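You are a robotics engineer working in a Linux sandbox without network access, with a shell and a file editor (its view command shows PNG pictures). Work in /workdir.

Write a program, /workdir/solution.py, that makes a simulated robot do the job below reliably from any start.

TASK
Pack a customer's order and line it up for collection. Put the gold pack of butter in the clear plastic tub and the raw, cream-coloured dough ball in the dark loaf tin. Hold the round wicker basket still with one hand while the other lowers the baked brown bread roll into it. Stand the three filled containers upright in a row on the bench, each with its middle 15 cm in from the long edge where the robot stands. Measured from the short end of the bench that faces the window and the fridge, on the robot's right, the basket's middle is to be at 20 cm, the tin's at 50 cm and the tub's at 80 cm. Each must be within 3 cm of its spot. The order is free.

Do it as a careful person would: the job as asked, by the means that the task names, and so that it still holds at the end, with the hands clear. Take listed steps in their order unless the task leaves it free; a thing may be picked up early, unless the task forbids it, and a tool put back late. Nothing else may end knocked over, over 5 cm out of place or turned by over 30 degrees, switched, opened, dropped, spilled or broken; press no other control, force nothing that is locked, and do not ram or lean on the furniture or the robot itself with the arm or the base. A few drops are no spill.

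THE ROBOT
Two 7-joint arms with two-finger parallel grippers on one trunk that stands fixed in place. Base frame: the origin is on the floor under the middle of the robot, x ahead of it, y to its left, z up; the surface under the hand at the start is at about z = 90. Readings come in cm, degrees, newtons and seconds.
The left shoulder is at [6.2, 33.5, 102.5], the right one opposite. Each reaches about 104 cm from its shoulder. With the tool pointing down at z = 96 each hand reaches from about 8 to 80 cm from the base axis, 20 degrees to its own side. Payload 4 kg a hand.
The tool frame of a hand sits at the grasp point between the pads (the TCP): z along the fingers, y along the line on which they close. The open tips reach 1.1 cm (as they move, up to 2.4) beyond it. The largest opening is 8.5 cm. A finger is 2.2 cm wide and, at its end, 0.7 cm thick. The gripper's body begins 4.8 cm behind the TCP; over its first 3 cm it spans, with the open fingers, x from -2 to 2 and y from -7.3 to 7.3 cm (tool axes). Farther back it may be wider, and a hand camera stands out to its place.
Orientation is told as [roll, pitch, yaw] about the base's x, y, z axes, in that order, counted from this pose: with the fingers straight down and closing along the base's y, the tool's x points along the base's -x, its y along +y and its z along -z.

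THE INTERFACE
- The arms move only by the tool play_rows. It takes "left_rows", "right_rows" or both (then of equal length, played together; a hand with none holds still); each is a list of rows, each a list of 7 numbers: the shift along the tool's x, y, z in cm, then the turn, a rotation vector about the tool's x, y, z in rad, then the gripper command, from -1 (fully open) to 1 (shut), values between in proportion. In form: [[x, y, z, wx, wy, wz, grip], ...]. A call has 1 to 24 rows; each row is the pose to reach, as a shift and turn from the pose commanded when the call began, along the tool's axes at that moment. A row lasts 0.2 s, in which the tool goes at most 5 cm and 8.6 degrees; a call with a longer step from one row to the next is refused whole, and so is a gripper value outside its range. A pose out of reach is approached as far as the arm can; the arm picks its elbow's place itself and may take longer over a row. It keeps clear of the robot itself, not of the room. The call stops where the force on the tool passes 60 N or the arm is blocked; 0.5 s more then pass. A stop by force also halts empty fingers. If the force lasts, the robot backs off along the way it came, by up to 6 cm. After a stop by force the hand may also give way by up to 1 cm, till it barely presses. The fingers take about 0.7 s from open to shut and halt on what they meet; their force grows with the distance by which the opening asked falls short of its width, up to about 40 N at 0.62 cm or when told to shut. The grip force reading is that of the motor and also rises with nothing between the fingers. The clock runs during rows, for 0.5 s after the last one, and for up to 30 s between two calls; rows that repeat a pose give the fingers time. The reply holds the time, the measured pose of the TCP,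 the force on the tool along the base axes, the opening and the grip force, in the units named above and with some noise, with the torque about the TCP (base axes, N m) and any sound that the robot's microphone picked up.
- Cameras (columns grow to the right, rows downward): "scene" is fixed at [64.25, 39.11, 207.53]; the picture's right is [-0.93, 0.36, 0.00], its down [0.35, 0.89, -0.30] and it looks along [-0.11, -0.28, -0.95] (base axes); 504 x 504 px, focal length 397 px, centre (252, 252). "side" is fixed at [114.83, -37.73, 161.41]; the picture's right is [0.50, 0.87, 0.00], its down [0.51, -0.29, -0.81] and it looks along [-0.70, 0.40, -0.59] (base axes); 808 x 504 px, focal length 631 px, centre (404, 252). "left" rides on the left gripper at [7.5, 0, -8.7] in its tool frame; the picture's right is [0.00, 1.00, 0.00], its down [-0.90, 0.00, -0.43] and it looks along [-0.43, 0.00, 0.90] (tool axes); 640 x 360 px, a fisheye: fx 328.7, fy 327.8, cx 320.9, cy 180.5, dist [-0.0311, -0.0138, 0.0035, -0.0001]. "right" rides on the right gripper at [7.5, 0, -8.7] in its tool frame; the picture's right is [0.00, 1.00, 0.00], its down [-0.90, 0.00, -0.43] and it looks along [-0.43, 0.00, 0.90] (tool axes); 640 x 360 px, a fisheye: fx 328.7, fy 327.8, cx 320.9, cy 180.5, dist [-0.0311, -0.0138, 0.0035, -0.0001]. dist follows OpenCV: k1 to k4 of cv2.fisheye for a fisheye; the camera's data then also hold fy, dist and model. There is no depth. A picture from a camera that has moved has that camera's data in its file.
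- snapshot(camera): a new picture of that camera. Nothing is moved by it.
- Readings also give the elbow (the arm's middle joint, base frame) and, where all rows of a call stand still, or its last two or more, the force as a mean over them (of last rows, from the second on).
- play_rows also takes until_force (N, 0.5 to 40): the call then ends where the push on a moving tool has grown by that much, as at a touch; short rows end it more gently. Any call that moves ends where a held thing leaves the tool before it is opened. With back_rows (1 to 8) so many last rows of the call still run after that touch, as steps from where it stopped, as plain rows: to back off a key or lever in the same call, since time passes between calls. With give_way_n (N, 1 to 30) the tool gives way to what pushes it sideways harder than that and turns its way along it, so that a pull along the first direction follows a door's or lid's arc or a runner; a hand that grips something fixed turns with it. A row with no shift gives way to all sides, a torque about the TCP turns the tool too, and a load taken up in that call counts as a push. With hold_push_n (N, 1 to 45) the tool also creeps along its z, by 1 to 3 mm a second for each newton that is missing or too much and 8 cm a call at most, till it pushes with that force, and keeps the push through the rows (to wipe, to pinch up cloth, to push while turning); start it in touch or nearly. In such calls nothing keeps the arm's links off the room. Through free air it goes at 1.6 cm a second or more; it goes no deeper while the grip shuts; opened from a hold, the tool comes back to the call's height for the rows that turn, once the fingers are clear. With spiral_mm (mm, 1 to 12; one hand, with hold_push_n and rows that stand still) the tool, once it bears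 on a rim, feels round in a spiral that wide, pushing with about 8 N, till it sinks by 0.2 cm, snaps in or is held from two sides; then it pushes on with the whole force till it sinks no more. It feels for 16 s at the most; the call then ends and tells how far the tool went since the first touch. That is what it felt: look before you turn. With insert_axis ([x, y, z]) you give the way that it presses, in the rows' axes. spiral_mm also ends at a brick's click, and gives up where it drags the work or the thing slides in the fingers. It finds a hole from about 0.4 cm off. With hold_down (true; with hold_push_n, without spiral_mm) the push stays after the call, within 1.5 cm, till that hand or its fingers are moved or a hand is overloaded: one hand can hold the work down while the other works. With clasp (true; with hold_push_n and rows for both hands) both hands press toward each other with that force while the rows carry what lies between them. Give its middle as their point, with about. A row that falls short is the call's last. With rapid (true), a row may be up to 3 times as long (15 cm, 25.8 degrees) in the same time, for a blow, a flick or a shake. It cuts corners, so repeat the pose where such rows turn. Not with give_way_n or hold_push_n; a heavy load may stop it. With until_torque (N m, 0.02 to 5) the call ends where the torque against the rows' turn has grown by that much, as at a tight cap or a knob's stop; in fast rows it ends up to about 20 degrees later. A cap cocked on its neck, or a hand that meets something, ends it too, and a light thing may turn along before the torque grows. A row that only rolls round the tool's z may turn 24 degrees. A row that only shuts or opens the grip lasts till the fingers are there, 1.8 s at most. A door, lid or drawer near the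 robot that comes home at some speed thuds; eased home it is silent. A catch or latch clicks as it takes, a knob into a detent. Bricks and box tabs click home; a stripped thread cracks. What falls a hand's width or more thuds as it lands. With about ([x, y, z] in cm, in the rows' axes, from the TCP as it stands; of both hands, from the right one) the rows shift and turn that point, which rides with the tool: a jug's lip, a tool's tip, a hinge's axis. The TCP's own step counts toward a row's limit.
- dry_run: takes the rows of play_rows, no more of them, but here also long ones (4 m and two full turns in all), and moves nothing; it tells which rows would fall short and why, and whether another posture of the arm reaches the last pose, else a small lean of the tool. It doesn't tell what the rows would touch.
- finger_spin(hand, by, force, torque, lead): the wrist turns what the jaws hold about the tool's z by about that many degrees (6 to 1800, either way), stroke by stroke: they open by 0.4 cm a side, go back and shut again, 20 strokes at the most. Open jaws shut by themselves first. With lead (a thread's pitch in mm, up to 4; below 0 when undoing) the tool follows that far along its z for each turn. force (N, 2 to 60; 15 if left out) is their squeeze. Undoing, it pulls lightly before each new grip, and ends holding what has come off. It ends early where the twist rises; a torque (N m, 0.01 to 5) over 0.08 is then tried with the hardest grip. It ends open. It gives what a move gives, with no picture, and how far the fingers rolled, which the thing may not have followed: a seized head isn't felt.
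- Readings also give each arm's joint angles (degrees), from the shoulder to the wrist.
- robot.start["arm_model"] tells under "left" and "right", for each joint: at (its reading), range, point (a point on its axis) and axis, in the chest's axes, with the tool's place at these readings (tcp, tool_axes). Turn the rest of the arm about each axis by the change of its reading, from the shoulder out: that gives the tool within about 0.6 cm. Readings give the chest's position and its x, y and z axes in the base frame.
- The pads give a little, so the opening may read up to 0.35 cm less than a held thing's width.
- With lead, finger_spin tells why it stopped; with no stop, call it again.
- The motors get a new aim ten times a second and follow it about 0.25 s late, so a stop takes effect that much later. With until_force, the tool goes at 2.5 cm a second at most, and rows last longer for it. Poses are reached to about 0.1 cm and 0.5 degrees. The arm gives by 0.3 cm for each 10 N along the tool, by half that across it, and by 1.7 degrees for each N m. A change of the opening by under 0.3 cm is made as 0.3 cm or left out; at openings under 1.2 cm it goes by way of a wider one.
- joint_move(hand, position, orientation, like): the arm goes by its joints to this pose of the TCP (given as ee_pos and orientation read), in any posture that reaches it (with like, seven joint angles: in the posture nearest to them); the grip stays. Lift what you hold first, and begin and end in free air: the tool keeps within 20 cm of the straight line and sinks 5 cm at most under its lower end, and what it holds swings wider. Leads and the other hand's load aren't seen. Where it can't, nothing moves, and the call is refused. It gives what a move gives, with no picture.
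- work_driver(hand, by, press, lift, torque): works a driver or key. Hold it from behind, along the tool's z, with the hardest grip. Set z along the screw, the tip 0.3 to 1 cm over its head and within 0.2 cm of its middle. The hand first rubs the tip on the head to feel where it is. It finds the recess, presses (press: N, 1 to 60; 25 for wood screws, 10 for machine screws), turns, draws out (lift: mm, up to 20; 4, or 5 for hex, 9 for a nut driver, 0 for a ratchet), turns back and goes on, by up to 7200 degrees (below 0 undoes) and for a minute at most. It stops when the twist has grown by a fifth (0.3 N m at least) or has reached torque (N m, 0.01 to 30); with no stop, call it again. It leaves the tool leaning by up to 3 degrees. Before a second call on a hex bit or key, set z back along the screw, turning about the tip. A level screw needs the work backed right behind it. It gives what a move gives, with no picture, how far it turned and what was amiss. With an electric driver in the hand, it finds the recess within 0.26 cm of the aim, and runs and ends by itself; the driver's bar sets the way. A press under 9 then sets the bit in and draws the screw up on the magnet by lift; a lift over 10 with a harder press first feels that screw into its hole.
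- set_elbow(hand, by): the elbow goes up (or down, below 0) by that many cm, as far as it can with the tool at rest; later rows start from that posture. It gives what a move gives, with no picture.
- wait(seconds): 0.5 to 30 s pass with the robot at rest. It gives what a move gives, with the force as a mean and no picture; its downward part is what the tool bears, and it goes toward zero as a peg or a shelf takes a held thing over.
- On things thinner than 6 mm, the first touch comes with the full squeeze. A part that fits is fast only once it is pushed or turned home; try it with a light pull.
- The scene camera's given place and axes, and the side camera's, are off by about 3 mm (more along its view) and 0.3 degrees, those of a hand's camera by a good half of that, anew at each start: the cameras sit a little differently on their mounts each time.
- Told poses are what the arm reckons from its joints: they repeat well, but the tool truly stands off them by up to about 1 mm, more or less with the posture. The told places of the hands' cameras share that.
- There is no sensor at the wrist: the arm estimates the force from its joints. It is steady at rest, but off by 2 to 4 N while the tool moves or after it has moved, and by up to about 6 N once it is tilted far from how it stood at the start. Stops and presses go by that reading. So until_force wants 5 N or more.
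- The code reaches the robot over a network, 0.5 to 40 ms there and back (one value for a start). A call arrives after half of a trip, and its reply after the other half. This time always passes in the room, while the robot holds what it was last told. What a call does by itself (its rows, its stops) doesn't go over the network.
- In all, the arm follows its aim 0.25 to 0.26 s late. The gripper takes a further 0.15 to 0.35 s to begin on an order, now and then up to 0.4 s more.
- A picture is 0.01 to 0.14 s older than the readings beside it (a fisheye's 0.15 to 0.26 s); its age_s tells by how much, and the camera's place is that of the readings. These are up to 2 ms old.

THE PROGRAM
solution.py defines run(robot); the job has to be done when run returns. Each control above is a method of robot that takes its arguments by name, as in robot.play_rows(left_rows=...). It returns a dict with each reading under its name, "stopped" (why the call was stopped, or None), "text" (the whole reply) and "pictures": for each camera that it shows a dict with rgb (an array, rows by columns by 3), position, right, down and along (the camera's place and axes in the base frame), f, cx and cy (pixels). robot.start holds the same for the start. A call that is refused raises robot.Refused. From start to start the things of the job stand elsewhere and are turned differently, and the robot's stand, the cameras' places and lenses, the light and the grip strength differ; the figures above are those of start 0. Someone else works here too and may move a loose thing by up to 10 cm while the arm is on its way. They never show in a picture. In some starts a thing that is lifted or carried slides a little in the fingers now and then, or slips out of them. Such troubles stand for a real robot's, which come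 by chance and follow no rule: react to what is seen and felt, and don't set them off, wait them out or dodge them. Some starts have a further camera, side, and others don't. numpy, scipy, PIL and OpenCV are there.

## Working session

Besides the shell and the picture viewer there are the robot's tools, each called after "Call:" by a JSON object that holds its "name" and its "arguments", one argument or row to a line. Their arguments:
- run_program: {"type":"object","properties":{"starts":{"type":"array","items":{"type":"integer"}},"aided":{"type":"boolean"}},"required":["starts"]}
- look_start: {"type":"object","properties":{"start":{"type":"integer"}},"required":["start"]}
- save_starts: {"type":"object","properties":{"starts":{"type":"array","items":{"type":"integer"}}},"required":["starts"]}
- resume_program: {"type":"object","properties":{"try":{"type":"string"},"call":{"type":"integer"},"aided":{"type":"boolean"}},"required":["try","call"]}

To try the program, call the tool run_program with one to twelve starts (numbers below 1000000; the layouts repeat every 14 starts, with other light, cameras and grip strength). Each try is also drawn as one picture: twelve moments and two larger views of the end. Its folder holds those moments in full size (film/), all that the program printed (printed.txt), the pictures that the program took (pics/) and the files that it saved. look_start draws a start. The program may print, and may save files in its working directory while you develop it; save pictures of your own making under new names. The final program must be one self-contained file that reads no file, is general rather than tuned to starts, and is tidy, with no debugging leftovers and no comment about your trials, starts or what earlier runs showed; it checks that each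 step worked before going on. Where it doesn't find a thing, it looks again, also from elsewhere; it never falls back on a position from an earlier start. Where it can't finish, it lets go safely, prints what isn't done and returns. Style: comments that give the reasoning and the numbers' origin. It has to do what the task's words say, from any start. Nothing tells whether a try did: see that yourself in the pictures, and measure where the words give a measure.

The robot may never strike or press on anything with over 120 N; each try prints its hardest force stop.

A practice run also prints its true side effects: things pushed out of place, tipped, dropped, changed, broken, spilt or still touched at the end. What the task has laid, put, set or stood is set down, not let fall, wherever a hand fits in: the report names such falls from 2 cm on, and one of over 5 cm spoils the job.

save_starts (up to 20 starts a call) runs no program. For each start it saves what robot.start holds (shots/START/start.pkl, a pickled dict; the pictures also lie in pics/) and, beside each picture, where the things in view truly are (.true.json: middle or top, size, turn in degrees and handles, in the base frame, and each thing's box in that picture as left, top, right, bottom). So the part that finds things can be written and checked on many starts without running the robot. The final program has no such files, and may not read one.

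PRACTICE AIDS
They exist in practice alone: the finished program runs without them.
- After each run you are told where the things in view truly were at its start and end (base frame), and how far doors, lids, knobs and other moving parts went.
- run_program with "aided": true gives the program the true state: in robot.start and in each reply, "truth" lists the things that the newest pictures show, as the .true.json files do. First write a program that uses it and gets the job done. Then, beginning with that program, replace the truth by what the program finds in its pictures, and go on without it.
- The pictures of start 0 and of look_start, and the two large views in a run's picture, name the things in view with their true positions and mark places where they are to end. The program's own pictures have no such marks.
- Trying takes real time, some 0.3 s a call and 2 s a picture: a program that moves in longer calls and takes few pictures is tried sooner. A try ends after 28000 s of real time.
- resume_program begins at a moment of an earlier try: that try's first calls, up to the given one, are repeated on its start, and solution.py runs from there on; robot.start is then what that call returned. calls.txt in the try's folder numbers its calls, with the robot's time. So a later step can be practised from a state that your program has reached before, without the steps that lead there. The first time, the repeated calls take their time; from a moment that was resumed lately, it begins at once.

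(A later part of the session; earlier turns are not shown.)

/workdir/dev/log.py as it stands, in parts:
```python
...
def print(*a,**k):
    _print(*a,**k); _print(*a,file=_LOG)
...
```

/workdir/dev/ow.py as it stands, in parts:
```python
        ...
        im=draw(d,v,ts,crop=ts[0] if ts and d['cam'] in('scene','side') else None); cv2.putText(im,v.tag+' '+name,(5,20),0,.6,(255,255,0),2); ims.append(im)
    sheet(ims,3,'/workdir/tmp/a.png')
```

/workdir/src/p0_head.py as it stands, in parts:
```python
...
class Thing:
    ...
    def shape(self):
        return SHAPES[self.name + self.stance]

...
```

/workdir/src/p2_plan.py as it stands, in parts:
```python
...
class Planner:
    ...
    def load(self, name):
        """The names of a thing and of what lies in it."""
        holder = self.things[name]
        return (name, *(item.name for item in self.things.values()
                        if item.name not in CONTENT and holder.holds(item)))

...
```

```bash
cd /workdir; cat src/p2_plan.py
```

```text
# ------------------------------------------------------------------------------------------------
# Planning: which hand takes a thing how, and along which way
# ------------------------------------------------------------------------------------------------

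def rim_grips(thing):
    """Poses that pinch a container's wall, and a cost for each. The pads lie flat on the wall; the
    hand may swing sideways along it, which adds reach and makes room."""
    shape = thing.shape
    if thing.name == "basket":
        places = [(a, shape.half[0], 0, 0) for a in range(0, 360, 20)]
    else:
        places = [(a, shape.half[1], 0, 0) for a in (90, 270)]
        if thing.name == "tub":
            places += [(a, shape.half[0], 0, 0) for a in (0, 180)]
        else:   # off its middle the tin hangs askew, but dough in it may leave no other place
            places += [(a, shape.half[1], s, 2.5) for a in (90, 270) for s in (-7.5, 7.5)]
    options = [(*place, swing, flip) for place in places
               for swing in (0, -15, 15, -30, 30, -40, 40) for flip in (1, -1)]
    angle, out, along, cost, swing, flip = np.array(options, float).T
    normal, tangent = heading(thing.yaw + angle), heading(thing.yaw + angle + 90)
    at = (thing.base + normal * (out - shape.wall / 2)[:, None] + tangent * along[:, None]
          + UP * (shape.height - 0.5))
    sin, cos = np.sin(np.radians(shape.pinch)), np.cos(np.radians(shape.pinch))
    across = normal * cos - UP * sin
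    fingers = np.einsum("nij,nj->ni", turn(across, swing), -UP * cos - normal * sin)
    across = across * flip[:, None]
    return Pose(at, np.stack([np.cross(across, fingers), across, fingers], -1)), cost + (swing / 35) ** 2


def item_grips(thing, yaws, pitches):
    """Poses that take a content from above, closing across the given yaws."""
    yaw, pitch = (grid.ravel() for grid in np.meshgrid(yaws, pitches))
    if thing.name in SOFT:
        # Soft things are widest 1.7 cm up, so the open fingers' lower corners go to 0.5 cm.
        lean = np.radians(np.abs(pitch))
        height = 0.5 + tip_reach(WIDEST) * np.cos(lean) + 1.1 * np.sin(lean)
    else:
        # By its upper half only: the finger links then stay high, where the tub is wide.
        height = np.full(len(yaw), thing.shape.height - 0.1)
    return Pose(thing.base + height[:, None] * UP, pitched(yaw, pitch)), yaw, pitch


def closed_on(thing, pose):
    """Where the hand is once it has closed at this pose (see Arm.grip)."""
    shape = thing.shape
    return pose.backed(tip_reach(shape.squeeze) - tip_reach(shape.gape)) if thing.name in SOFT else pose


@dataclass(frozen=True)
class Step:
    """One thing carried by one hand."""
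    arm: Arm
    thing: Thing
    pick: Pose
    goal: Thing
    place: Pose
    merit: float
    into: Thing = None      # the container that it goes into
    helper: Arm = None      # the hand that holds this container still,
    hold: Pose = None       # and where

    def following(self, into, hold):
        """The same step for the container as it has been seen since."""
        goal = replace(self.goal, x=into.x, y=into.y, yaw=self.goal.yaw + into.yaw - self.into.yaw)
        return replace(self, into=into, hold=hold, goal=goal, place=self.place.carried(self.into, into))


@dataclass(frozen=True)
class Planner:
    """Judges poses and ways by the room round them, for one state of the bench."""
    arms: tuple
    bench: Bench
    things: dict
    clutter: Callable       # gives the distance of points from it, as seen from above
    margin: float           # the least room that is accepted; under 1 cm it also takes more reach
    failed: list            # poses of the hand in steps that went wrong

    def after(self, moved):
        return replace(self, things=rearranged(self.things, moved))

    def filled(self, name):
        item = self.things.get(CONTENT.get(name))
        return item is not None and name in self.things and self.things[name].holds(item)

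    def placed(self, name, within=ON_SPOT):
        return name in self.things and self.things[name].apart(self.bench.spot(name)) < within

    def load(self, name):
        """The names of a thing and of what lies in it."""
        holder = self.things[name]
        return (name, *(item.name for item in self.things.values()
                        if item.name not in CONTENT and holder.holds(item)))

    def room(self, points, skip=(), other=None):
        """Distance of points from the things, the clutter and the other arm's balls."""
        # Clutter is mostly lower than assumed, and its map is coarse: it counts for 1 cm less.
        room = slab(self.clutter(points), points[..., 2] - CLUTTER_TOP) + 1.0
        for thing in self.things.values():
            if thing.name not in skip:
                room = np.minimum(room, thing.distance(points))
        if other is not None:
            gaps = cdist(points.reshape(-1, 3), other[0]) - other[1]
            room = np.minimum(room, gaps.min(-1).reshape(room.shape) - 0.8)     # extra care
        return room

    def hand_room(self, poses, opening, touched, skip=(), other=None):
        """Least room round the hand at each pose. It is meant to be close to the touched things,
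        so its pads may meet them and the rest has only to miss them."""
        middles, radii = hand_balls(opening)
        points = poses.points(middles)
        room = self.room(points, (*skip, *(thing.name for thing in touched)), other) - radii
        body, radii = points[..., PADS:, :], radii[PADS:]
        close = np.min([body[..., 2] - BENCH_Z] + [thing.distance(body) for thing in touched], axis=0)
        return np.minimum(room.min(-1), (close - radii).min(-1) + 1.3)

    def merit(self, arm, poses, opening, touched, skip=(), other=None):
        """How good poses are to come to and leave along the fingers; -inf where they won't do."""
        slack = np.minimum(arm.slack(poses), arm.slack(poses.hover()))
        merit, able = np.full(len(poses), -np.inf), np.flatnonzero(slack > self.margin - 1.0)
        if len(able):
            way = stacked([poses[able].backed(by) for by in (0, 2, 4, 7, 10)])
            room = self.hand_room(way, opening, touched, skip, other).min(0)
            crossing = np.maximum(0, -arm.side * poses.at[able, 1])     # into the other arm's half
            merit[able] = np.where(room < self.margin, -np.inf, np.minimum(room, 3.0)
                                   + 0.4 * np.minimum(slack[able], 3.0) - crossing / 40)
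        for pose in self.failed:    # what went wrong once is tried in another way, if there is one
            alike = np.linalg.norm(poses.axes - pose.axes, axis=(-2, -1)) < 0.15    # within 6 degrees
            merit -= 3.0 * (alike & (np.linalg.norm(poses.at - pose.at, axis=-1) < 2))
        return merit

    def way(self, step):
        """The lowest clear way for a step, as (lifted pose, corner or None, pose over the goal).
        A thing that is carried low comes to no harm if it slips."""
        arm, thing = step.arm, step.thing
        start = closed_on(thing, step.pick)
        hull, skip = start.local(thing.hull()), self.load(thing.name)
        other = step.helper and step.helper.balls(step.hold, step.into.shape.held)

        def room(poses):
            hand = self.hand_room(poses, thing.shape.held, (), skip, other)
            return np.minimum(hand, self.room(poses.points(hull), skip, other).min(-1))

        chord = step.place.at - start.at
        aside = np.cross(UP, chord) / max(np.hypot(*chord[:2]), 1e-6)
        least = step.into.shape.height + 2.2 if step.into else 0    # it may slide in the fingers
        for lift in sorted({max(lift, least) for lift in (1.5, 4.0, 6.5, 9.0, 12.0)}):
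            high = start.raised(lift - (thing.foot - BENCH_Z))
            over = step.place.raised(lift - (step.goal.foot - BENCH_Z))
            if step.helper:     # come down on a slant, from the side away from the holding hand
                over = Pose(over.at + 0.25 * (step.into.base - step.hold.at) * [1, 1, 0], over.axes)
            enough = min(1.2, room(high) - 0.1, max(room(over) - 0.1, self.margin))
            for offset in (0, -5, 5, -10, 10, -16, 16):
                via = (high.at + over.at) / 2 + offset * aside if offset else None
                path = arm.between(high, over, level=True, via=via, step=1.5)
                if (room(path).min() >= enough and arm.slack(path).min() > -1.0
                        and (via is None or self.bench.inside(via) > 8)):
                    return high, via, over
        return None

    def best(self, steps):
        """The best of the steps that has a way; those far down the list aren't worth the time."""
        steps = sorted(steps, key=lambda step: -step.merit)[:12]
        return next((step for step in steps if self.way(step)), None)

    def free(self, goal, gap):
        hull = goal.hull()
        return (self.room(hull, self.load(goal.name)).min() > gap and self.bench.inside(hull).min() > 0
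                and all(thing.beside(goal.base) > 0 and goal.beside(thing.base) > 0
                        for thing in self.things.values() if thing.name not in self.load(goal.name)))

    def shift(self, spot):
        """Carry a container by its rim to a spot, and stand it square to the bench."""
        thing, steps = self.things[spot.name], []
        grips, cost = rim_grips(thing)
        square = wrap(spot.yaw - thing.yaw, 180 if thing.name == "tin" else 90)
        turns = {"basket": (0, -30, 30), "tin": (square, 0), "tub": (square, 0)}[thing.name]
        for arm in self.arms:
            picks = self.merit(arm, grips, thing.shape.gape, [thing]) - cost
            able = np.flatnonzero(picks > -np.inf)
            for rank, by in enumerate(turns):
                goal = replace(spot, yaw=thing.yaw + by)
                if not (len(able) and self.free(goal, max(self.margin, 0.6))):
                    continue
                places = grips[able].carried(thing, goal)
                merits = picks[able] - 1.5 * rank + self.merit(
                    arm, places, thing.shape.release, [goal], self.load(thing.name))
                for n in np.argsort(-merits)[:8]:
                    pick, place = grips[able[n]], places[n]
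                    turned = arm.yaw_and_lean(place)[0] - arm.yaw_and_lean(pick)[0]
                    # Not the long way round the last joint's gap.
                    if merits[n] > -np.inf and abs(turned - by) < 90:
                        steps.append(Step(arm, thing, pick, goal, place, merits[n]))
        return self.best(steps)

    def transfers(self, arm, goal, yaws, into=None, other=None):
        """Steps that take a content to a goal, with the hand at one of these yaws there."""
        thing = self.things[goal.name]
        # The tub has no room for a hand that leans much.
        pitches = np.arange(-16, 17, 8) if into and into.name == "tub" else np.arange(-48, 49, 8)
        across = (0, 180) if thing.name == "butter" else np.arange(0, 360, 15)
        picks, pick_yaw, pick_pitch = item_grips(thing, thing.yaw + np.array(across), pitches)
        places, place_yaw, place_pitch = item_grips(goal, yaws, pitches)
        first = self.merit(arm, picks, thing.shape.gape, [thing], other=other)
        if thing.name == "dough":
            # Across its narrow side, which just fits between the fingers. That side is best told
            # from straight above, as the camera looks at a pitch of -25 degrees.
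            first -= (wrap(pick_yaw - thing.yaw, 180) / 20) ** 2 + np.abs(pick_pitch + 25) / 30
        places = closed_on(thing, places)
        last = self.merit(arm, places, thing.shape.release, [into] if into else [], [thing.name], other)
        # Butter has to come down as level as it lay; a soft lump settles by itself.
        tipped = np.abs(pick_pitch[:, None] - place_pitch)
        twists = arm.posture(picks)[3][:, None] - arm.posture(places)[3]
        merits = (first[:, None] + last - (pick_pitch[:, None] / 35) ** 2 - tipped / 12
                  - np.abs(twists) / 120)
        merits[tipped > (16 if thing.name in SOFT else 0)] = -np.inf
        steps = []
        for i, k in zip(*np.unravel_index(np.argsort(-merits, axis=None)[:12], merits.shape)):
            if merits[i, k] > -np.inf:
                laid = replace(goal, yaw=thing.yaw + place_yaw[k] - pick_yaw[i])
                steps.append(Step(arm, thing, picks[i], laid, places[k], merits[i, k], into))
        return steps

    def lay(self, spot):
        """Lay a content on the bench at a spot."""
        yaws = self.things[spot.name].yaw + np.arange(0, 360, 30)
        steps = [step for arm in self.arms for step in self.transfers(arm, spot, yaws)]
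        return self.best([step for step in steps if self.free(step.goal, 2.0)])

    def fill(self, name):
        """Put a container's content into it."""
        into = self.things[name]
        goal = replace(self.things[CONTENT[name]], x=into.x, y=into.y, foot=BENCH_Z + FLOOR)
        if name != "basket":
            # The open hand fits into the tin and the tub only with its width along their length.
            yaws = into.yaw + np.array([90, 270])
            return self.best([step for arm in self.arms
                              for step in self.transfers(arm, goal, yaws, into)])
        steps = []
        grips, cost = rim_grips(into)
        for helper, arm in (self.arms, self.arms[::-1]):
            holds = self.merit(helper, grips, into.shape.gape, [into]) - cost / 2
            # The holding hand keeps to its own side of the basket, so the arms don't cross.
            wrists = grips.backed(HAND).at - into.base
            toward = (helper.shoulder - arm.shoulder) / np.linalg.norm(helper.shoulder - arm.shoulder)
            holds[wrists @ toward < 5] = -np.inf
            for n in np.argsort(-holds)[:10]:
                if holds[n] > -np.inf:
                    other = helper.balls(grips[n], into.shape.held)
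                    steps += [replace(step, helper=helper, hold=grips[n], merit=step.merit + holds[n])
                              for step in self.transfers(arm, goal, np.arange(0, 360, 20), into, other)[:3]]
        return self.best(steps)

    def useful(self):
        """A step that does a part of the job, if one is possible now."""
        known = [name for name in CONTENT if name in self.things]
        empty = [name for name in known if CONTENT[name] in self.things and not self.filled(name)]
        step = self.fill("basket") if "basket" in empty else None
        for name in known:
            if not step and not self.placed(name):
                step = self.shift(self.bench.spot(name))
                # An empty basket may only go where both hands get at it.
                if step and name == "basket" and name in empty and not self.after(step.goal).fill(name):
                    step = None
        for name in empty:
            # Dough lies where the tin is pinched, so the tin is filled at its spot.
            if not step and (name == "tub" or name == "tin" and self.placed(name)):
                step = self.fill(name)
        return step

    def free_spots(self, name):
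        """Free places near a thing, nearest first and well apart, off the others' spots."""
        thing, spots = self.things[name], []
        others = [self.bench.spot(other) for other in CONTENT if other != name]
        for far in (7, 11, 15, 20, 26):
            for angle in range(0, 360, 30):
                x, y, _ = thing.base + far * heading(angle)
                spot = replace(thing, x=x, y=y, foot=BENCH_Z)
                hull = spot.hull()
                if (self.free(spot, 3.0) and self.bench.inside(hull).min() > 3
                        and all(other.beside(hull).min() > 2.5 for other in others)
                        and all(spot.apart(taken) > 7 for taken in spots)):
                    spots.append(spot)
        return spots

    def making_room(self):
        """The shortest move of a thing out of the way after which a useful step is possible."""
        packed = [CONTENT[name] for name in CONTENT if self.filled(name)]
        spots = [spot for name in self.things if name not in packed
                 and not (self.filled(name) and self.placed(name)) for spot in self.free_spots(name)]

        def effort(spot):   # handling does a soft thing no good, and a placed container is done
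            return (spot.apart(self.things[spot.name]) + 6 * (spot.name in SOFT)
                    + 20 * (spot.name in CONTENT and self.placed(spot.name)))

        for spot in sorted(spots, key=effort):
            step = self.shift(spot) if spot.name in CONTENT else self.lay(spot)
            if step and self.after(step.goal).useful():
                return step
        return None
```

```bash
cd /workdir; cat src/p3a_view.py src/p3b_match.py
```

```text
# ------------------------------------------------------------------------------------------------
# Pictures
# ------------------------------------------------------------------------------------------------

# Logarithms of R, G and B are mixed into lightness, redness and yellowness. Exposure and colour
# cast then only add a constant, which is taken off by counting from the bench's own colour.
TONES = np.array([[1 / 3, 1 / 3, 1 / 3], [1, -1, 0], [0, 1, -1]], np.float32).T
FISHEYE_RADIUS = 335    # px; beyond it the picture is black


def grid(xs, ys, z):
    x, y = np.meshgrid(xs, ys, indexing="ij")
    return np.stack([x, y, np.full_like(x, z)], -1)


class View:
    """One picture, to be read at places in the room. The given balls hide what is behind them."""

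    def __init__(self, picture, balls, correction=0.0):
        self.camera = picture
        self.screens = []       # opaque containers, whose walls hide what lies low
        self.eye = np.array(picture["position"], float) + correction
        self.axes = np.array([picture[key] for key in ("right", "down", "along")], float).T
        clear = np.ones(picture["rgb"].shape[:2], np.float32)
        if "dist" in picture:
            v, u = np.indices(clear.shape)
            clear[np.hypot(u - picture["cx"], v - picture["cy"]) > FISHEYE_RADIUS] = 0
        middles, radii = balls
        ahead = (middles - self.eye) @ self.axes[:, 2] > radii
        sizes = 1.3 * radii[ahead] / self.pixel_size(middles[ahead]) + 4
        for (u, v), size in zip(self.pixels(middles[ahead]).clip(-9999, 9999), sizes):
            cv2.circle(clear, (round(u), round(v)), round(size), 0, -1)
        # The 8 keeps the grain of dark pixels from growing in the logarithm.
        self.layers = np.dstack([np.log(picture["rgb"].astype(np.float32) + 8) @ TONES, clear])
        tones, seen = self.read(grid(np.arange(38.0, 90), np.arange(-48.0, 48), BENCH_Z))
        if seen.any():
            wood = seen & (tones[0] > np.percentile(tones[0, seen], 80) - 0.5)
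            self.layers[..., :3] -= np.median(tones[:, wood], axis=1)

    def pixel_size(self, points):
        return np.linalg.norm(points - self.eye, axis=-1) / self.camera["f"]

    def pixels(self, points):
        camera, rays = self.camera, (points - self.eye) @ self.axes
        if "dist" in camera:
            off = np.maximum(np.hypot(rays[..., 0], rays[..., 1]), 1e-9)
            angle = np.minimum(np.arctan2(off, rays[..., 2]), 1.5)
            scale = angle * np.polyval([*camera["dist"][::-1], 1], angle ** 2) / off
        else:
            scale = 1 / np.maximum(rays[..., 2], 1e-3)
        focal = [camera["f"], camera.get("fy", camera["f"])]
        return rays[..., :2] * scale[..., None] * focal + [camera["cx"], camera["cy"]]

    def read(self, points, blur=0.0):
        """The tones at points (rows, columns, 3), blurred by so many pixels, and which are seen."""
        layers = cv2.GaussianBlur(self.layers, (0, 0), blur) if blur > 0.5 else self.layers
        values = cv2.remap(layers, self.pixels(points).astype(np.float32), None, cv2.INTER_LINEAR)
        seen = values[..., 3] > 0.97
        for screen in self.screens:
            below = screen.foot + screen.shape.height - points[..., 2:]
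            if below.min() > 1.0:
                rays = self.eye - points
                at_rim = screen.beside(points + rays * below / rays[..., 2:])
                seen &= np.where(screen.beside(points) < 0, at_rim < -screen.shape.wall, at_rim > 0.3)
        return np.moveaxis(values[..., :3], -1, 0), seen


@dataclass(frozen=True)
class Look:
    """How a thing shows in a picture; the numbers are measured from pictures of it."""
    sign: Callable      # of lightness, redness and yellowness; higher on the thing than round it
    faint: float        # a step of this size in the sign counts as half of a sure edge
    tones: tuple        # the ranges of lightness, redness and yellowness inside its outline
    least: float        # the sureness from which on it counts as seen
    period: float = 0   # the turn after which it looks the same; 0 for round things
    band: float = 0     # where only its rim stands out: the rim's width


# Where a sign is cut off, more would only bring out the thing's print or the grain of the wood.
LOOKS = {
    "tin": Look(lambda light, red, yellow: np.minimum(-0.5 * light - 2 * yellow, 0.75), 0.2,
                ((-2.0, -0.25), (-0.2, 0.08), (-0.4, 0.02)), 0.2, 180),
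    # Its rim is lighter than the shade beside it, and than the weave inside.
    "basket": Look(lambda light, red, yellow: light, 0.05,
                   ((-0.7, 0.25), (-0.04, 0.2), (-0.04, 0.2)), 0.3, band=0.6),
    # The clear lip draws whatever is behind it toward a light grey.
    "tub": Look(lambda light, red, yellow: -np.hypot(0.6 * (light + 0.1), red + yellow + 0.5), 0.03,
                ((-0.4, 0.25), (-0.1, 0.1), (-0.17, 0.04)), 0.22, 180, band=1.45),
    "butter": Look(lambda light, red, yellow: np.minimum(yellow, 0.6), 0.2,
                   ((-1.5, 0.25), (-0.08, 0.3), (0.2, 3.0)), 0.22, 180),
    "roll": Look(lambda light, red, yellow: np.maximum(3 * red - 0.3 * light, 0.1), 0.1,
                 ((-0.7, 0.15), (0.1, 0.4), (-0.05, 0.35)), 0.3),
    # Lighter than wood, and more yellow for its redness than wood or flour are.
    "dough": Look(lambda light, red, yellow: light - 3 * red + 1.3 * yellow, 0.1,
                  ((-0.2, 0.4), (-0.13, 0.02), (-0.18, 0.12)), 0.35, 180),
}


@cache
def body(name):
    """Points whose outline is what the cameras see of a thing, in its own axes."""
    shape = SHAPES[name]
    if name == "basket":
        rings = [(6.3, (8.82, 8.82), 8.82)]
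    elif name == "tub":
        rings = [(9.85, (8.75, 8.1), 3.7)]
    elif name == "tin":
        rings = [(0.0, (9.6, 3.6), 1.0), (6.7, (12.55, 6.55), 1.7)]
    elif name in SOFT:          # a dome that is widest 1.3 cm up
        rings = [(1.3 + np.sin(a) * (shape.height - 1.0 if a > 0 else 1.3),
                  np.cos(a) * np.array(shape.half), np.cos(a) * shape.corner)
                 for a in np.radians([-60, -30, 0, 15, 30, 45, 60, 75])]
    else:
        rings = [(z, shape.half, shape.corner) for z in (0.15, shape.height - 0.15)]
    return np.vstack([np.c_[points, np.full(len(points), z)] for z, half, corner in rings
                      for points in [outline(half, corner, 0.5)[0]]])


def contour_height(thing):
    return thing.foot + (body(thing.name)[-1, 2] if thing.name in CONTENT else thing.shape.height / 2)


def contour(thing, eye, count):
    """Evenly spaced points on a thing's outline as seen from eye, and their outward normals."""
    z = contour_height(thing)
    rays = body(thing.name + thing.stance) @ thing.axes.T + thing.base - eye
    flat = eye + rays * ((z - eye[2]) / rays[:, 2:])
    loop = flat[cv2.convexHull(flat[:, :2].astype(np.float32), returnPoints=False).ravel()]
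    points = evenly(loop, count)
    normals = np.cross(np.roll(points, -1, 0) - np.roll(points, 1, 0), UP)
    return points, normals / np.linalg.norm(normals, axis=1, keepdims=True)


def slope(values, width, axis=-1):
    """The height of the step down at each place, for steps that are blurred by about width."""
    orders = [int(n == axis % values.ndim) for n in range(values.ndim)]
    return -2.5 * np.ravel(width)[-1] * ndimage.gaussian_filter(values, width, order=orders)


def clarity(view, points):
    """A picture shows a place the better the nearer it is, and the more from above."""
    rays = view.eye - points
    return view.pixel_size(points) ** -0.5 * (rays[..., 2] / np.linalg.norm(rays, axis=-1)) ** 3


def precision(view, points, normals):
    """One over the squared error that is to be expected of an edge's place in a picture.

    A camera is off by up to 0.3 degrees and a few mm. Where the line of sight slants across the
    edge this grows, and an error of the edge's height is added."""
    rays = view.eye - points
    slant = (rays * normals).sum(-1) / rays[..., 2]
    camera = 0.12 + 0.005 * np.linalg.norm(rays, axis=-1)
    return 1 / (camera ** 2 * (1 + slant ** 2) + (0.7 * slant) ** 2)


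def worth(view, thing):
    """How well a picture tells a thing's place; under a third of the outline is of no use."""
    points, normals = contour(thing, view.eye, 40)
    shown = view.read(points[None])[1][0]
    return np.mean(shown * precision(view, points, normals)) if shown.mean() > 0.35 else 0.0


def best_views(views, thing):
    """The few pictures that tell most about a thing. Those from one place share their errors, so
    only one of them is taken: among equals the first."""
    best = []
    for value, view in sorted(((worth(view, thing), view) for view in views), key=lambda each: -each[0]):
        if value > 0 and all(np.linalg.norm(view.eye - other.eye) > 3 for other in best):
            best.append(view)
    return best[:5]


SPACING = 0.08
ACROSS = np.arange(-50, 41) * SPACING   # where a picture is read across an outline


def crossings(view, thing):
    """Lines across a thing's outline: their places and directions, how sure an edge is along each,
    the tones along it, and what of it is seen."""
    look = LOOKS[thing.name]
    points, normals = contour(thing, view.eye, 240)
    tones, seen = view.read(points[:, None] + ACROSS[:, None] * normals[:, None])
    # Each three neighbouring lines are merged, against the grain of the picture.
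    sign = look.sign(*tones).reshape(80, 3, -1).mean(1)
    # The blur grows with the distance, as the error of a camera's calibration does.
    width = (0.1 + 0.002 * np.linalg.norm(thing.base - view.eye)) / SPACING
    seen = ndimage.minimum_filter1d(seen.reshape(80, 3, -1).all(1), 1 + 2 * round(1.5 * width))
    step = slope(sign, (0, width))
    if look.band:
        step = (seen * step - ndimage.shift(seen * step, (0, round(look.band / SPACING)), order=0)) / 2
    # A bold edge counts little more than a faint one, so that a whole faint outline beats a part
    # of some other thing's.
    sure = seen * step / (np.abs(step) + look.faint)
    return points[1::3], normals[1::3], sure, tones[:, 1::3], seen


def fit(views, thing):
    """Shift and turn a thing until its outline lies on the edges in the pictures."""
    twist = {"roll": 0, "basket": 0, "dough": 24}.get(thing.name, 5)
    for scale in (1.0, 0.4, 0.15):
        shifts, turns = np.linspace(-1.4, 1.4, 15), np.unique(np.linspace(-twist, twist, 7))
        trials = scale * np.stack(np.meshgrid(shifts, shifts, turns), -1).reshape(-1, 3)
        sums = np.zeros(len(trials))
        for view in views:
            points, normals, sure, _, _ = crossings(view, thing)
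            moves = np.c_[normals[:, :2], np.radians(np.cross(points - thing.base, normals)[:, 2])]
            at = np.clip((trials @ moves.T - ACROSS[0]) / SPACING, 0, len(ACROSS) - 1.001)
            line, index = np.arange(len(moves)), at.astype(int)
            sure = sure[line, index] + (at - index) * np.diff(sure)[line, index]
            sums += (sure * precision(view, points, normals)).mean(1)
        sums /= sum(worth(view, thing) for view in views) + 1e-9
        # Along a side whose ends aren't seen nothing tells its place, and it stays where it is.
        dx, dy, dyaw = trials[np.argmax(sums - 0.015 * np.hypot(trials[:, 0], trials[:, 1]))]
        thing = replace(thing, x=thing.x + dx, y=thing.y + dy, yaw=thing.yaw + dyaw)
    return thing


def sureness(views, thing):
    """How well pictures bear a thing out, from 0 to 1: an edge along its outline, with its colour
    inside. Other things often match a part of the outline, so only the worse half counts."""
    depth = 1.2 if thing.name in CONTENT else 3.0
    low, high = np.transpose(LOOKS[thing.name].tones)
    scores, weights = [0.0], [0.4]      # a doubt that one distant glimpse doesn't outweigh
    for view in views:
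        _, _, sure, tones, seen = crossings(view, thing)
        on, inside = seen[:, ACROSS == 0].ravel(), seen & (-depth < ACROSS) & (ACROSS < -0.3 * depth)
        if on.sum() < 16 or not inside.any():
            continue
        # Stretches of a tenth of the outline are judged; each may be off as the calibration is.
        leeway = 0.25 + 0.005 * np.linalg.norm(thing.base - view.eye)
        stretches = ndimage.uniform_filter1d(sure[on][:, np.abs(ACROSS) < leeway], 8, 0, mode="wrap")
        colour = np.median(tones[:, inside], axis=1)
        if np.all((low < colour) & (colour < high)):
            scores.append(np.sort(stretches.max(1))[:on.sum() // 2].mean())
        else:
            scores.append(0.0)
        weights.append(clarity(view, thing.base) * on.mean())
    # Glare can hide a thing from one camera, so the pictures that do show it count for more.
    return np.sqrt(np.average(np.maximum(scores, 0) ** 2, weights=weights))


def truest(views, thing):
    """A thing fitted to pictures. The tub's sides differ by only 1.4 cm, and a pack that stands up
    is hard to read from afar, so these are also tried at a quarter turn."""
    match = fit(views, thing)
    if thing.name == "tub" or thing.stance:
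        turned = fit(views, replace(match, yaw=match.yaw + 90))
        if sureness(views, turned) > sureness(views, match) + 0.02:
            return turned
    return match


def edge_map(views, points, sign, faint, width):
    """How sure a downward edge of a sign is along x and y, at each point of a square grid."""
    cell = points[1, 0, 0] - points[0, 0, 0]
    edges, weights = 0.0, 1e-6
    for view in views:
        tones, seen = view.read(points, blur=0.4 * cell / view.pixel_size(points).min())
        step = np.stack([slope(sign(*tones), (width, width), axis) for axis in (0, 1)], -1)
        part = (ndimage.minimum_filter(seen, 5) * clarity(view, points))[..., None]
        edges = edges + part * step / (np.linalg.norm(step, axis=-1, keepdims=True) + faint)
        weights = weights + part
    return (edges / weights).astype(np.float32)


def guesses(views, thing, low, high):
    """The four likeliest poses of a thing with its middle between two corners, to about a cm."""
    look, cell = LOOKS[thing.name], 0.4
    rim = round((np.hypot(*thing.shape.half) + 1) / cell)
    xs, ys = (np.arange(a - rim * cell, b + rim * cell, cell) for a, b in zip(low, high))
    edges = edge_map(views, grid(xs, ys, contour_height(thing)), look.sign, look.faint,
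                     0.8 if look.band else 1.3)
    yaws = np.arange(0, look.period, 60 / thing.shape.half[0]) if look.period else [0.0]
    scores = []
    for yaw in yaws:
        spots, normals = contour(replace(thing, x=0, y=0, yaw=yaw), 1e4 * UP, 400)
        pattern = np.zeros((2 * rim + 1, 2 * rim + 1, 2), np.float32)
        for inset, sense in [(0, 1), (look.band, -1)] if look.band else [(0, 1)]:
            cells = np.round((spots - inset * normals)[:, :2] / cell).astype(int) + rim
            np.add.at(pattern, tuple(cells.T), sense * normals[:, :2])
        scores.append(cv2.matchTemplate(edges, pattern, cv2.TM_CCORR))
    best, which = np.max(scores, axis=0), np.argmax(scores, axis=0)
    peaks = np.argwhere(best == ndimage.maximum_filter(best, 11))
    peaks = peaks[np.argsort(-best[tuple(peaks.T)])[:4]]
    return [replace(thing, x=xs[i + rim], y=ys[k + rim], yaw=yaws[which[i, k]]) for i, k in peaks]


def find_bench(views):
    """The two straight edges, at a right angle, where light wood ends toward the robot and toward
    its right. None if they don't show."""
    cell = 0.25
    # Seen at a slant, the edges show as if they lay half a cm under the top.
    points = grid(np.arange(5, 90, cell), np.arange(-90, 60, cell), BENCH_Z - 0.5)
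    edges = edge_map(views, points, lambda light, red, yellow: np.clip(light + yellow, -0.8, -0.05),
                     0.2, 1.3)
    found = []
    for yaw in np.arange(-15, 15.1, 0.25):
        axes = turn(UP, yaw)[:2, :2]
        offsets = np.round((points[..., :2] @ axes + 150) / cell).astype(int)
        rising = -edges @ axes
        # For each line square to an axis: the length of sure edge that lies on it.
        lengths = [ndimage.gaussian_filter1d(
            np.bincount(offsets[..., n].ravel(), rising[..., n].ravel()), 1.0) * cell for n in (0, 1)]
        corner = axes @ [length.argmax() * cell - 150 for length in lengths]
        found.append(([length.max() for length in lengths], Bench(np.r_[corner, BENCH_Z], yaw)))
    lengths, bench = max(found, key=lambda each: sum(each[0]))
    return bench if min(lengths) > 10 else None     # more than the edge of any loose thing gives


class Clutter:
    """A map of what else lies on the bench: whatever is duller than the wood and flour near it."""
    CELL = 0.5

    def __init__(self):
        self.points = grid(np.arange(0, 110, self.CELL), np.arange(-90, 100, self.CELL), BENCH_Z + 1)
        self.tone = np.full(self.points.shape[:2], np.nan)
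        self.contrast = np.zeros_like(self.tone)

    def cells(self, points):
        return (points - self.points[0, 0])[..., :2] / self.CELL

    def covered(self, things, eye):
        """Which cells the things hide from an eye, with 1.5 cm more for errors of their places."""
        mask = np.zeros(self.tone.shape, np.uint8)
        for thing in things:
            rays = thing.hull() - eye
            cells = self.cells(eye + rays * (self.points[0, 0, 2] - eye[2]) / rays[:, 2:])
            cv2.fillConvexPoly(mask, cv2.convexHull(np.round(cells[:, ::-1]).astype(np.int32)), 1)
        return ndimage.binary_dilation(mask, iterations=round(1.5 / self.CELL))

    def update(self, views, things, bench):
        sums, weights = 0.0, 1e-9
        for view in views:
            blur = 0.5 * self.CELL / view.pixel_size(self.points).min()
            (light, red, yellow), seen = view.read(self.points, blur)
            part = (seen & ~self.covered(things, view.eye)) * clarity(view, self.points) ** 2
            # Steel and plastic are less yellow than the bench, turned wood is more red.
            sums, weights = sums + part * (light + yellow - red), weights + part
        # Cells that are seen only at a flat angle keep what is known of them.
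        self.tone = np.where(weights > 0.3, sums / weights, self.tone)
        self.tone[(bench.inside(self.points) < 2) | self.covered(things, 1e4 * UP)] = np.nan
        near = ndimage.generic_filter(self.tone[::4, ::4], lambda tones: np.median(
            np.r_[0, tones[~np.isnan(tones)]]), 13).repeat(4, 0).repeat(4, 1)       # over 26 cm
        # A thing's shade fades over a few cm, and is deeper beside the tall opaque containers.
        shade = sum((0.9 if thing.name in OPAQUE else 0.35)
                    * np.exp(-np.maximum(thing.beside(self.points), 0) / 2.5) for thing in things)
        self.contrast = near - self.tone - shade

    def distances(self, contrast):
        """A function that tells how far points are from clutter of at least this contrast."""
        taken = ndimage.binary_opening(self.contrast > contrast, np.ones((3, 3)))
        taken[-1, -1] = True        # a far corner, so that a bare bench has distances too
        gaps = self.CELL * (ndimage.distance_transform_edt(~taken) - 0.5)
        return lambda points: ndimage.map_coordinates(gaps, np.moveaxis(self.cells(points), -1, 0),
                                                      order=1, mode="nearest")
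```

```bash
cd /workdir; cat src/p3c_sight.py; cat dev/mk.sh dev/log.py dev/rec.py dev/rep.sh
```

```text
# Poses of the left hand (x, y, yaw, pitch; the right one mirrors them) for a look over the bench:
# first over its two edges, then further afield, with the camera turned to look straight down.
VIEWPOINTS = (((40, 16, 0, 0), (39, 50, 50, 0)), ((58, 12, 180, -30), (56, 48, 180, -30)))
VIEW_Z = BENCH_Z + 33       # the hand's camera then sees some 90 by 45 cm
NEAR = 15.0                 # someone else moves a thing by 10 cm at the most


class Sight:
    """What is known of the bench, kept up to date from pictures."""

    def __init__(self, robot, arms):
        self.robot, self.arms = robot, arms
        # The fixed cameras, and by how much their told places have to be corrected.
        self.fixed = {camera: 0.0 for camera in ("scene", "side") if camera in robot.start["pictures"]}
        self.bench, self.clutter = None, Clutter()
        self.things = {}
        self.evidence = {name: [] for name in LOOKS}    # its best pictures since a thing last moved
        self.sighted = set()        # the things that the latest look has borne out

    def views(self, cameras, load=None):
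        self.robot.wait(seconds=0.5)        # a picture is up to 0.26 s older than its camera's place
        balls = [arm.balls(arm.pose, arm.read("opening"), arm.read("elbow")) for arm in self.arms]
        if load is not None:
            balls.append((np.vstack([load, load.mean(0)]), np.r_[np.full(len(load), 0.6), 2.6]))
        balls = [np.concatenate(parts) for parts in zip(*balls)]
        return [View(self.robot.snapshot(camera=camera)["pictures"][camera], balls,
                     self.fixed.get(camera, 0.0)) for camera in cameras]

    def settled(self, thing):
        """A thing at the height where it would rest; None where it can't be."""
        others = [other for other in self.things.values() if other.name != thing.name]
        if self.bench.inside(thing.base) < 1:
            return None
        if thing.name in CONTENT:
            firm = [other for other in others if other.name in CONTENT and other.name in self.sighted]
            return None if any(other.overlaps(thing, -1.5) for other in firm) else thing
        return replace(thing, foot=BENCH_Z + FLOOR * any(other.holds(thing) for other in others))

    def search(self, views, name, around):
        """The best match of a thing, near a place or else on the whole bench, and its sureness."""
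        low, high = self.bench.corner[:2], (100, 85)        # as far as the arms reach
        if around:
            low, high = around.base[:2] - NEAR, around.base[:2] + NEAR
        best, most = None, 0.0
        for stance in [key[len(name):] for key in SHAPES if key.startswith(name)]:
            found = guesses(views, Thing(name, 0, 0, stance=stance), low, high)
            for guess in filter(None, map(self.settled, found)):
                telling = best_views(views, guess)
                match = truest(telling, guess)
                sure = sureness(telling, match) - (0.05 if stance else 0)
                if sure > most:
                    best, most = match, sure
            if most > 0.45:
                break
        return best, most

    def track(self, views, name, everywhere):
        """See whether a thing is still where it was, else where it is, and measure its place."""
        look, prior = LOOKS[name], self.things.get(name)
        self.sighted.discard(name)
        for view in views:
            view.screens = [self.things[screen] for screen in OPAQUE if screen in self.things]
        found, sure, packed = None, 0.0, bool(prior) and prior.foot > BENCH_Z
        if prior:
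            telling = best_views(views, prior)
            if not telling:
                return
            match = fit(telling, prior)
            sure = sureness(telling, match)
            # Nothing in an empty container has its content's colour, so there a faint outline does.
            if sure > (0.15 if packed else look.least):
                found = match
        if not found or not (packed or sure > 0.6):
            match, rival = self.search(views, name, None if everywhere else prior)
            if rival > max(look.least + 0.05, sure + 0.12):
                found = match
        if not found:
            return
        # Older pictures still count unless it is further off than the errors of these explain.
        error = max(0.1, *(worth(view, found) for view in views)) ** -0.5
        if prior and not prior.differs(found, 0.5 + 1.6 * error):
            found = prior
        else:
            self.evidence[name] = []
        self.evidence[name] = best_views(views + self.evidence[name], found)
        found = truest(self.evidence[name], found)
        if prior:       # of the yaws at which it looks the same, the one nearest to what was known
            found = replace(found, yaw=prior.yaw + wrap(found.yaw - prior.yaw, look.period or 1e-6))
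        self.things = rearranged(self.things, self.settled(found) or found)
        self.sighted.add(name)

    def take_in(self, views, everywhere):
        self.sighted = set()
        for name in LOOKS:      # the containers come first, as they may hide or hold the rest
            self.track(views, name, everywhere)
        self.clutter.update(views, self.things.values(), self.bench)

    def views_at_rest(self):
        for arm in self.arms:
            arm.withdraw()
        for arm in self.arms:
            arm.visit(arm.rest)
        return self.views([*self.fixed, *(arm.name for arm in self.arms)])

    def views_from(self, arm, poses):
        views = []
        for pose in poses:
            arm.visit(pose)
            views += self.views([arm.name])
        arm.visit(arm.rest)
        return views

    def views_from_above(self, thing):
        """From 30 cm, and as near as can be to a pitch of -25 degrees, which looks straight down."""
        place = thing.base + 20 * UP
        arm = min(self.arms, key=lambda arm: np.linalg.norm(place - arm.shoulder))
        x, y, _ = arm.shoulder - place
        yaw = np.degrees(np.arctan2(y, x))
        poses = [Pose(place, pitched(yaw, pitch)) for pitch in (-25, -10, -40, 0)]
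        return self.views_from(arm, [max(poses, key=lambda pose: min(arm.slack(pose), 0))])

    def update(self):
        """Take the hands out of the way and look with all cameras."""
        self.take_in(self.views_at_rest(), everywhere=False)

    def calibrate(self, views):
        """A fixed camera misplaces all things alike, by up to 2 cm; the hands' closer pictures tell
        by how much."""
        things = [self.things[name] for name in self.sighted]
        for camera, view in zip(self.fixed, views):
            errors = [thing.base - fit([view], thing).base for thing in things if worth(view, thing)]
            if len(errors) > 2:
                view.eye += np.median(errors, axis=0)
                self.fixed[camera] += np.median(errors, axis=0)

    def doubtful(self, name):
        """Whether a thing needs a close look: a faint match may be something else, or flour, and
        the dough's narrow side can't be told from afar."""
        thing, views = self.things[name], self.evidence[name]
        close = any(clarity(view, thing.base) > 2.9 for view in views)      # as from 40 cm above
        return not close and (name == "dough" or sureness(views, thing) < 0.45)

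    def survey(self):
        """Look over the bench with the hands' cameras too, and further afield if need be."""
        views = []
        for viewpoints in VIEWPOINTS:
            for arm in self.arms:
                views += self.views_from(arm, [
                    Pose(np.array([x, arm.side * y, VIEW_Z]), pitched(arm.side * yaw, pitch))
                    for x, y, yaw, pitch in viewpoints])
            at_rest = self.views_at_rest()
            views += at_rest
            self.bench = self.bench or find_bench(views)
            if not self.bench:
                continue
            self.take_in(views, everywhere=True)
            self.calibrate(at_rest)
            for name in 2 * list(LOOKS):    # a close look may turn up another match
                if name in self.sighted and self.doubtful(name):
                    views += self.views_from_above(self.things[name])
                    self.track(views, name, everywhere=True)
            sighted = self.sighted
            self.update()       # in case a thing was moved in the meantime
            self.sighted |= sighted
            if len(self.sighted) == len(LOOKS):
                return
        # What was seen being packed is still taken to be there; anything else is lost.
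        self.things = {name: thing for name, thing in self.things.items()
                       if name in self.sighted or thing.foot > BENCH_Z}

    def inspect(self, arm, names, load=None):
        """Look at some things from where a hand is; load is the hull of what it carries."""
        views = self.views([arm.name, "scene"], load)
        for name in LOOKS:
            if name in names and name in self.things:
                self.track(views, name, everywhere=False)

    def doubt(self, thing):
        """A thing is about to be touched, which voids the pictures of it and of what it holds."""
        for name, other in self.things.items():
            if name == thing.name or thing.holds(other):
                self.evidence[name] = []

    def expect(self, moved):
        self.things = rearranged(self.things, moved)


cd /workdir
P="src/p0_head.py src/p1_arm.py src/p3a_view.py src/p3b_match.py src/p3c_sight.py src/p2_plan.py src/p4_job.py"
case $1 in
 dev) cat $P dev/log.py dev/rec.py $2 > solution.py;;
 final) cat $P > solution.py;;
esac
python3 -c "import ast;ast.parse(open('solution.py').read())"; wc -l solution.py
_LOG=open('log.txt','w',buffering=1)
_print=print
def print(*a,**k):
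    _print(*a,**k); _print(*a,file=_LOG)
def note(*a): _print(*a,file=_LOG)
def _desc(st):
    f=lambda a,p:'(%.0f %.0f y%.0f l%.0f)'%(p.at[0],p.at[1],a.yaw_and_lean(p)[0],np.degrees(np.linalg.norm(a.yaw_and_lean(p)[1])))
    return '%s %s%s %s>%s m%.1f'%(st.arm.name[0],st.thing.name,'>'+st.into.name if st.into else '',f(st.arm,st.pick),f(st.arm,st.place),st.merit)+(' hold'+f(st.helper,st.hold) if st.helper else '')
_carry=Job.carry
def _c(s,step):
    note('STEP',_desc(step)); _carry(s,step)
Job.carry=_c
_play=Arm.play
def _p(s,steps,**o):
    r=_play(s,steps,**o)
    note('  .',s.reply['time'],s.name[0],len(steps),s.read('ee_pos'),'F',s.read('wrist_force'),'o',s.read('opening'),s.read('finger_force'),'J',[round(j) for j in s.read('joint angles')],o or '',r or '',[(k,v) for k,v in s.reply.items() if 'sound' in k or 'heard' in k] or '')
    return r
Arm.play=_p
import pickle, time as _t
_N=[0]; _TRUTH={}
_NAMES={'butter pack':'butter','dough tub':'tub','dough ball':'dough','loaf tin':'tin','proving basket':'basket','bread roll':'roll'}
class _Spy:
    def __init__(s,r): s.__dict__['r']=r
    def __getattr__(s,k): return getattr(s.r,k)
    def snapshot(s,**k):
        x=s.r.snapshot(**k)
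        for t in x.get('truth') or []:
            if t['name'] in _NAMES: _TRUTH[_NAMES[t['name']]]=t
        return x
def run(robot): Job(_Spy(robot)).run()
_views=Sight.views
def _v(s,cameras,load=None):
    V=_views(s,cameras,load)
    for v,c in zip(V,cameras):
        _N[0]+=1; v.tag='%03d%s'%(_N[0],c[:2]); p=dict(v.camera); p['png']=cv2.imencode('.jpg',p.pop('rgb'),[1,97])[1]
        pickle.dump(dict(truth=list(_TRUTH.values()),pic=p,cam=c,load=load,things={k:(t.x,t.y,t.yaw,t.foot,t.stance) for k,t in s.things.items()},
            arms={a.name:(a.pose.at,a.pose.axes,a.read('opening'),a.read('elbow')) for a in s.arms}),open('d%03d.pkl'%_N[0],'wb'))
    note('  look',[v.tag for v in V]); return V
Sight.views=_v
_track=Sight.track
def _tr(s,views,name,everywhere):
    p=s.things.get(name); t0=_t.process_time(); _track(s,views,name,everywhere); t=s.things.get(name)
    if t is None: note('    %s NONE'%name); return
    moved=p is not None and t.apart(p)>1.2
    note('    %s%s %s %.1f %.1f y%.0f d%.1f sure %.2f %s%s %.1fs'%(name,t.stance,'ok' if name in s.sighted else 'UNSEEN',t.x,t.y,t.yaw,t.apart(p) if p else 0,sureness(best_views(views,t),t),[v.tag for v in s.evidence[name]],(' MOVED' if moved else '')+(' err %.1f %.1f z%.1f'%(t.x-_TRUTH[name]['centre'][0],t.y-_TRUTH[name]['centre'][1],_TRUTH[name]['centre'][2]) if name in _TRUTH else ''),_t.process_time()-t0))
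Sight.track=_tr
_re=Arm.raise_elbow
def _e(s):
    a=s.read('elbow'); p=s.pose.at; _re(s); note('  elbow',a,s.read('elbow'),'model',s.balls(s.pose,1)[0][-8].round(1),'tool moved',(s.pose.at-p).round(2),s.reply['text'][:150].replace('\n',' '))
Arm.raise_elbow=_e
_run=Job.run
def _r(s):
    _run(s); b=s.sight.bench; note('BENCH',b.corner,b.yaw,s.sight.fixed); note('END',{k:(round(t.x,1),round(t.y,1)) for k,t in s.sight.things.items()},'cpu %.0f'%_t.process_time())
Job.run=_r
# short report of run folders: sh dev/rep.sh runs/015_*
for r in "$@"; do echo "== $r"; grep -h "STEP\|Trying\|Not done\|Nothing\|BENCH\|END\|MOVED\|NONE\|Traceback\|Error" $r/log.txt | cut -c1-150; done
```

```bash
cd /workdir; cat > dev/show.py <<'E'
import sys,pickle,cv2,numpy as np
run=sys.argv[1]; ims=[]
for n in sys.argv[2:]:
    d=pickle.load(open('/workdir/runs/%s/d%03d.pkl'%(run,int(n)),'rb'))
    im=cv2.imdecode(d['pic']['png'],1)[...,::-1]
    im=cv2.resize(np.ascontiguousarray(im),(int(im.shape[1]*360/im.shape[0]),360))
    c=np.zeros((360,640,3),np.uint8); c[:,:im.shape[1]]=im[:,:640]; cv2.putText(c,n,(5,20),0,0.7,(0,0,255),2); ims.append(c)
    print(n,d['cam'],[(t['name'],t['centre'],t.get('size'),t.get('turn')) for t in d['truth'] if 'dough ball' in t['name'] or 'tin' in t['name']])
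if len(ims)%2: ims.append(np.zeros_like(ims[0]))
cv2.imwrite('/workdir/tmp/a.png',np.vstack([np.hstack(ims[i:i+2]) for i in range(0,len(ims),2)]))
E
python3 dev/show.py 017_start69 48 52 54 62 68 57; cat runs/017_start69/printed.txt; grep -n "224\.\|225\.\|221\." runs/017_start69/calls.txt | cut -c1-600
```

```text
48 right [('dough ball', [78.2, -12.9, 92.1], None, None), ('loaf tin', [45.0, -5.8, 93.5], [25.0, 13.0, 7.0], None)]
52 right [('dough ball', [78.2, -12.9, 92.1], None, None), ('loaf tin', [45.0, -5.8, 93.5], [25.0, 13.0, 7.0], None)]
54 right [('dough ball', [45.1, -5.9, 100.7], None, None), ('loaf tin', [45.0, -5.8, 93.5], [25.0, 13.0, 7.0], None)]
62 right [('dough ball', [45.2, -4.7, 94.6], None, None), ('loaf tin', [45.0, -5.8, 93.5], [25.0, 13.0, 7.0], None)]
68 right [('dough ball', [45.2, -4.7, 94.6], None, None), ('loaf tin', [45.0, -5.8, 93.5], [25.0, 13.0, 7.0], None)]
57 side [('dough ball', [45.2, -4.7, 94.6], None, None), ('loaf tin', [45.0, -5.8, 93.5], [25.0, 13.0, 7.0], None)]
Trying anew: the dough met something on its way down.
147:147 221.6 s play_rows
148:148 224.6 s play_rows
149:149 225.9 s play_rows
```

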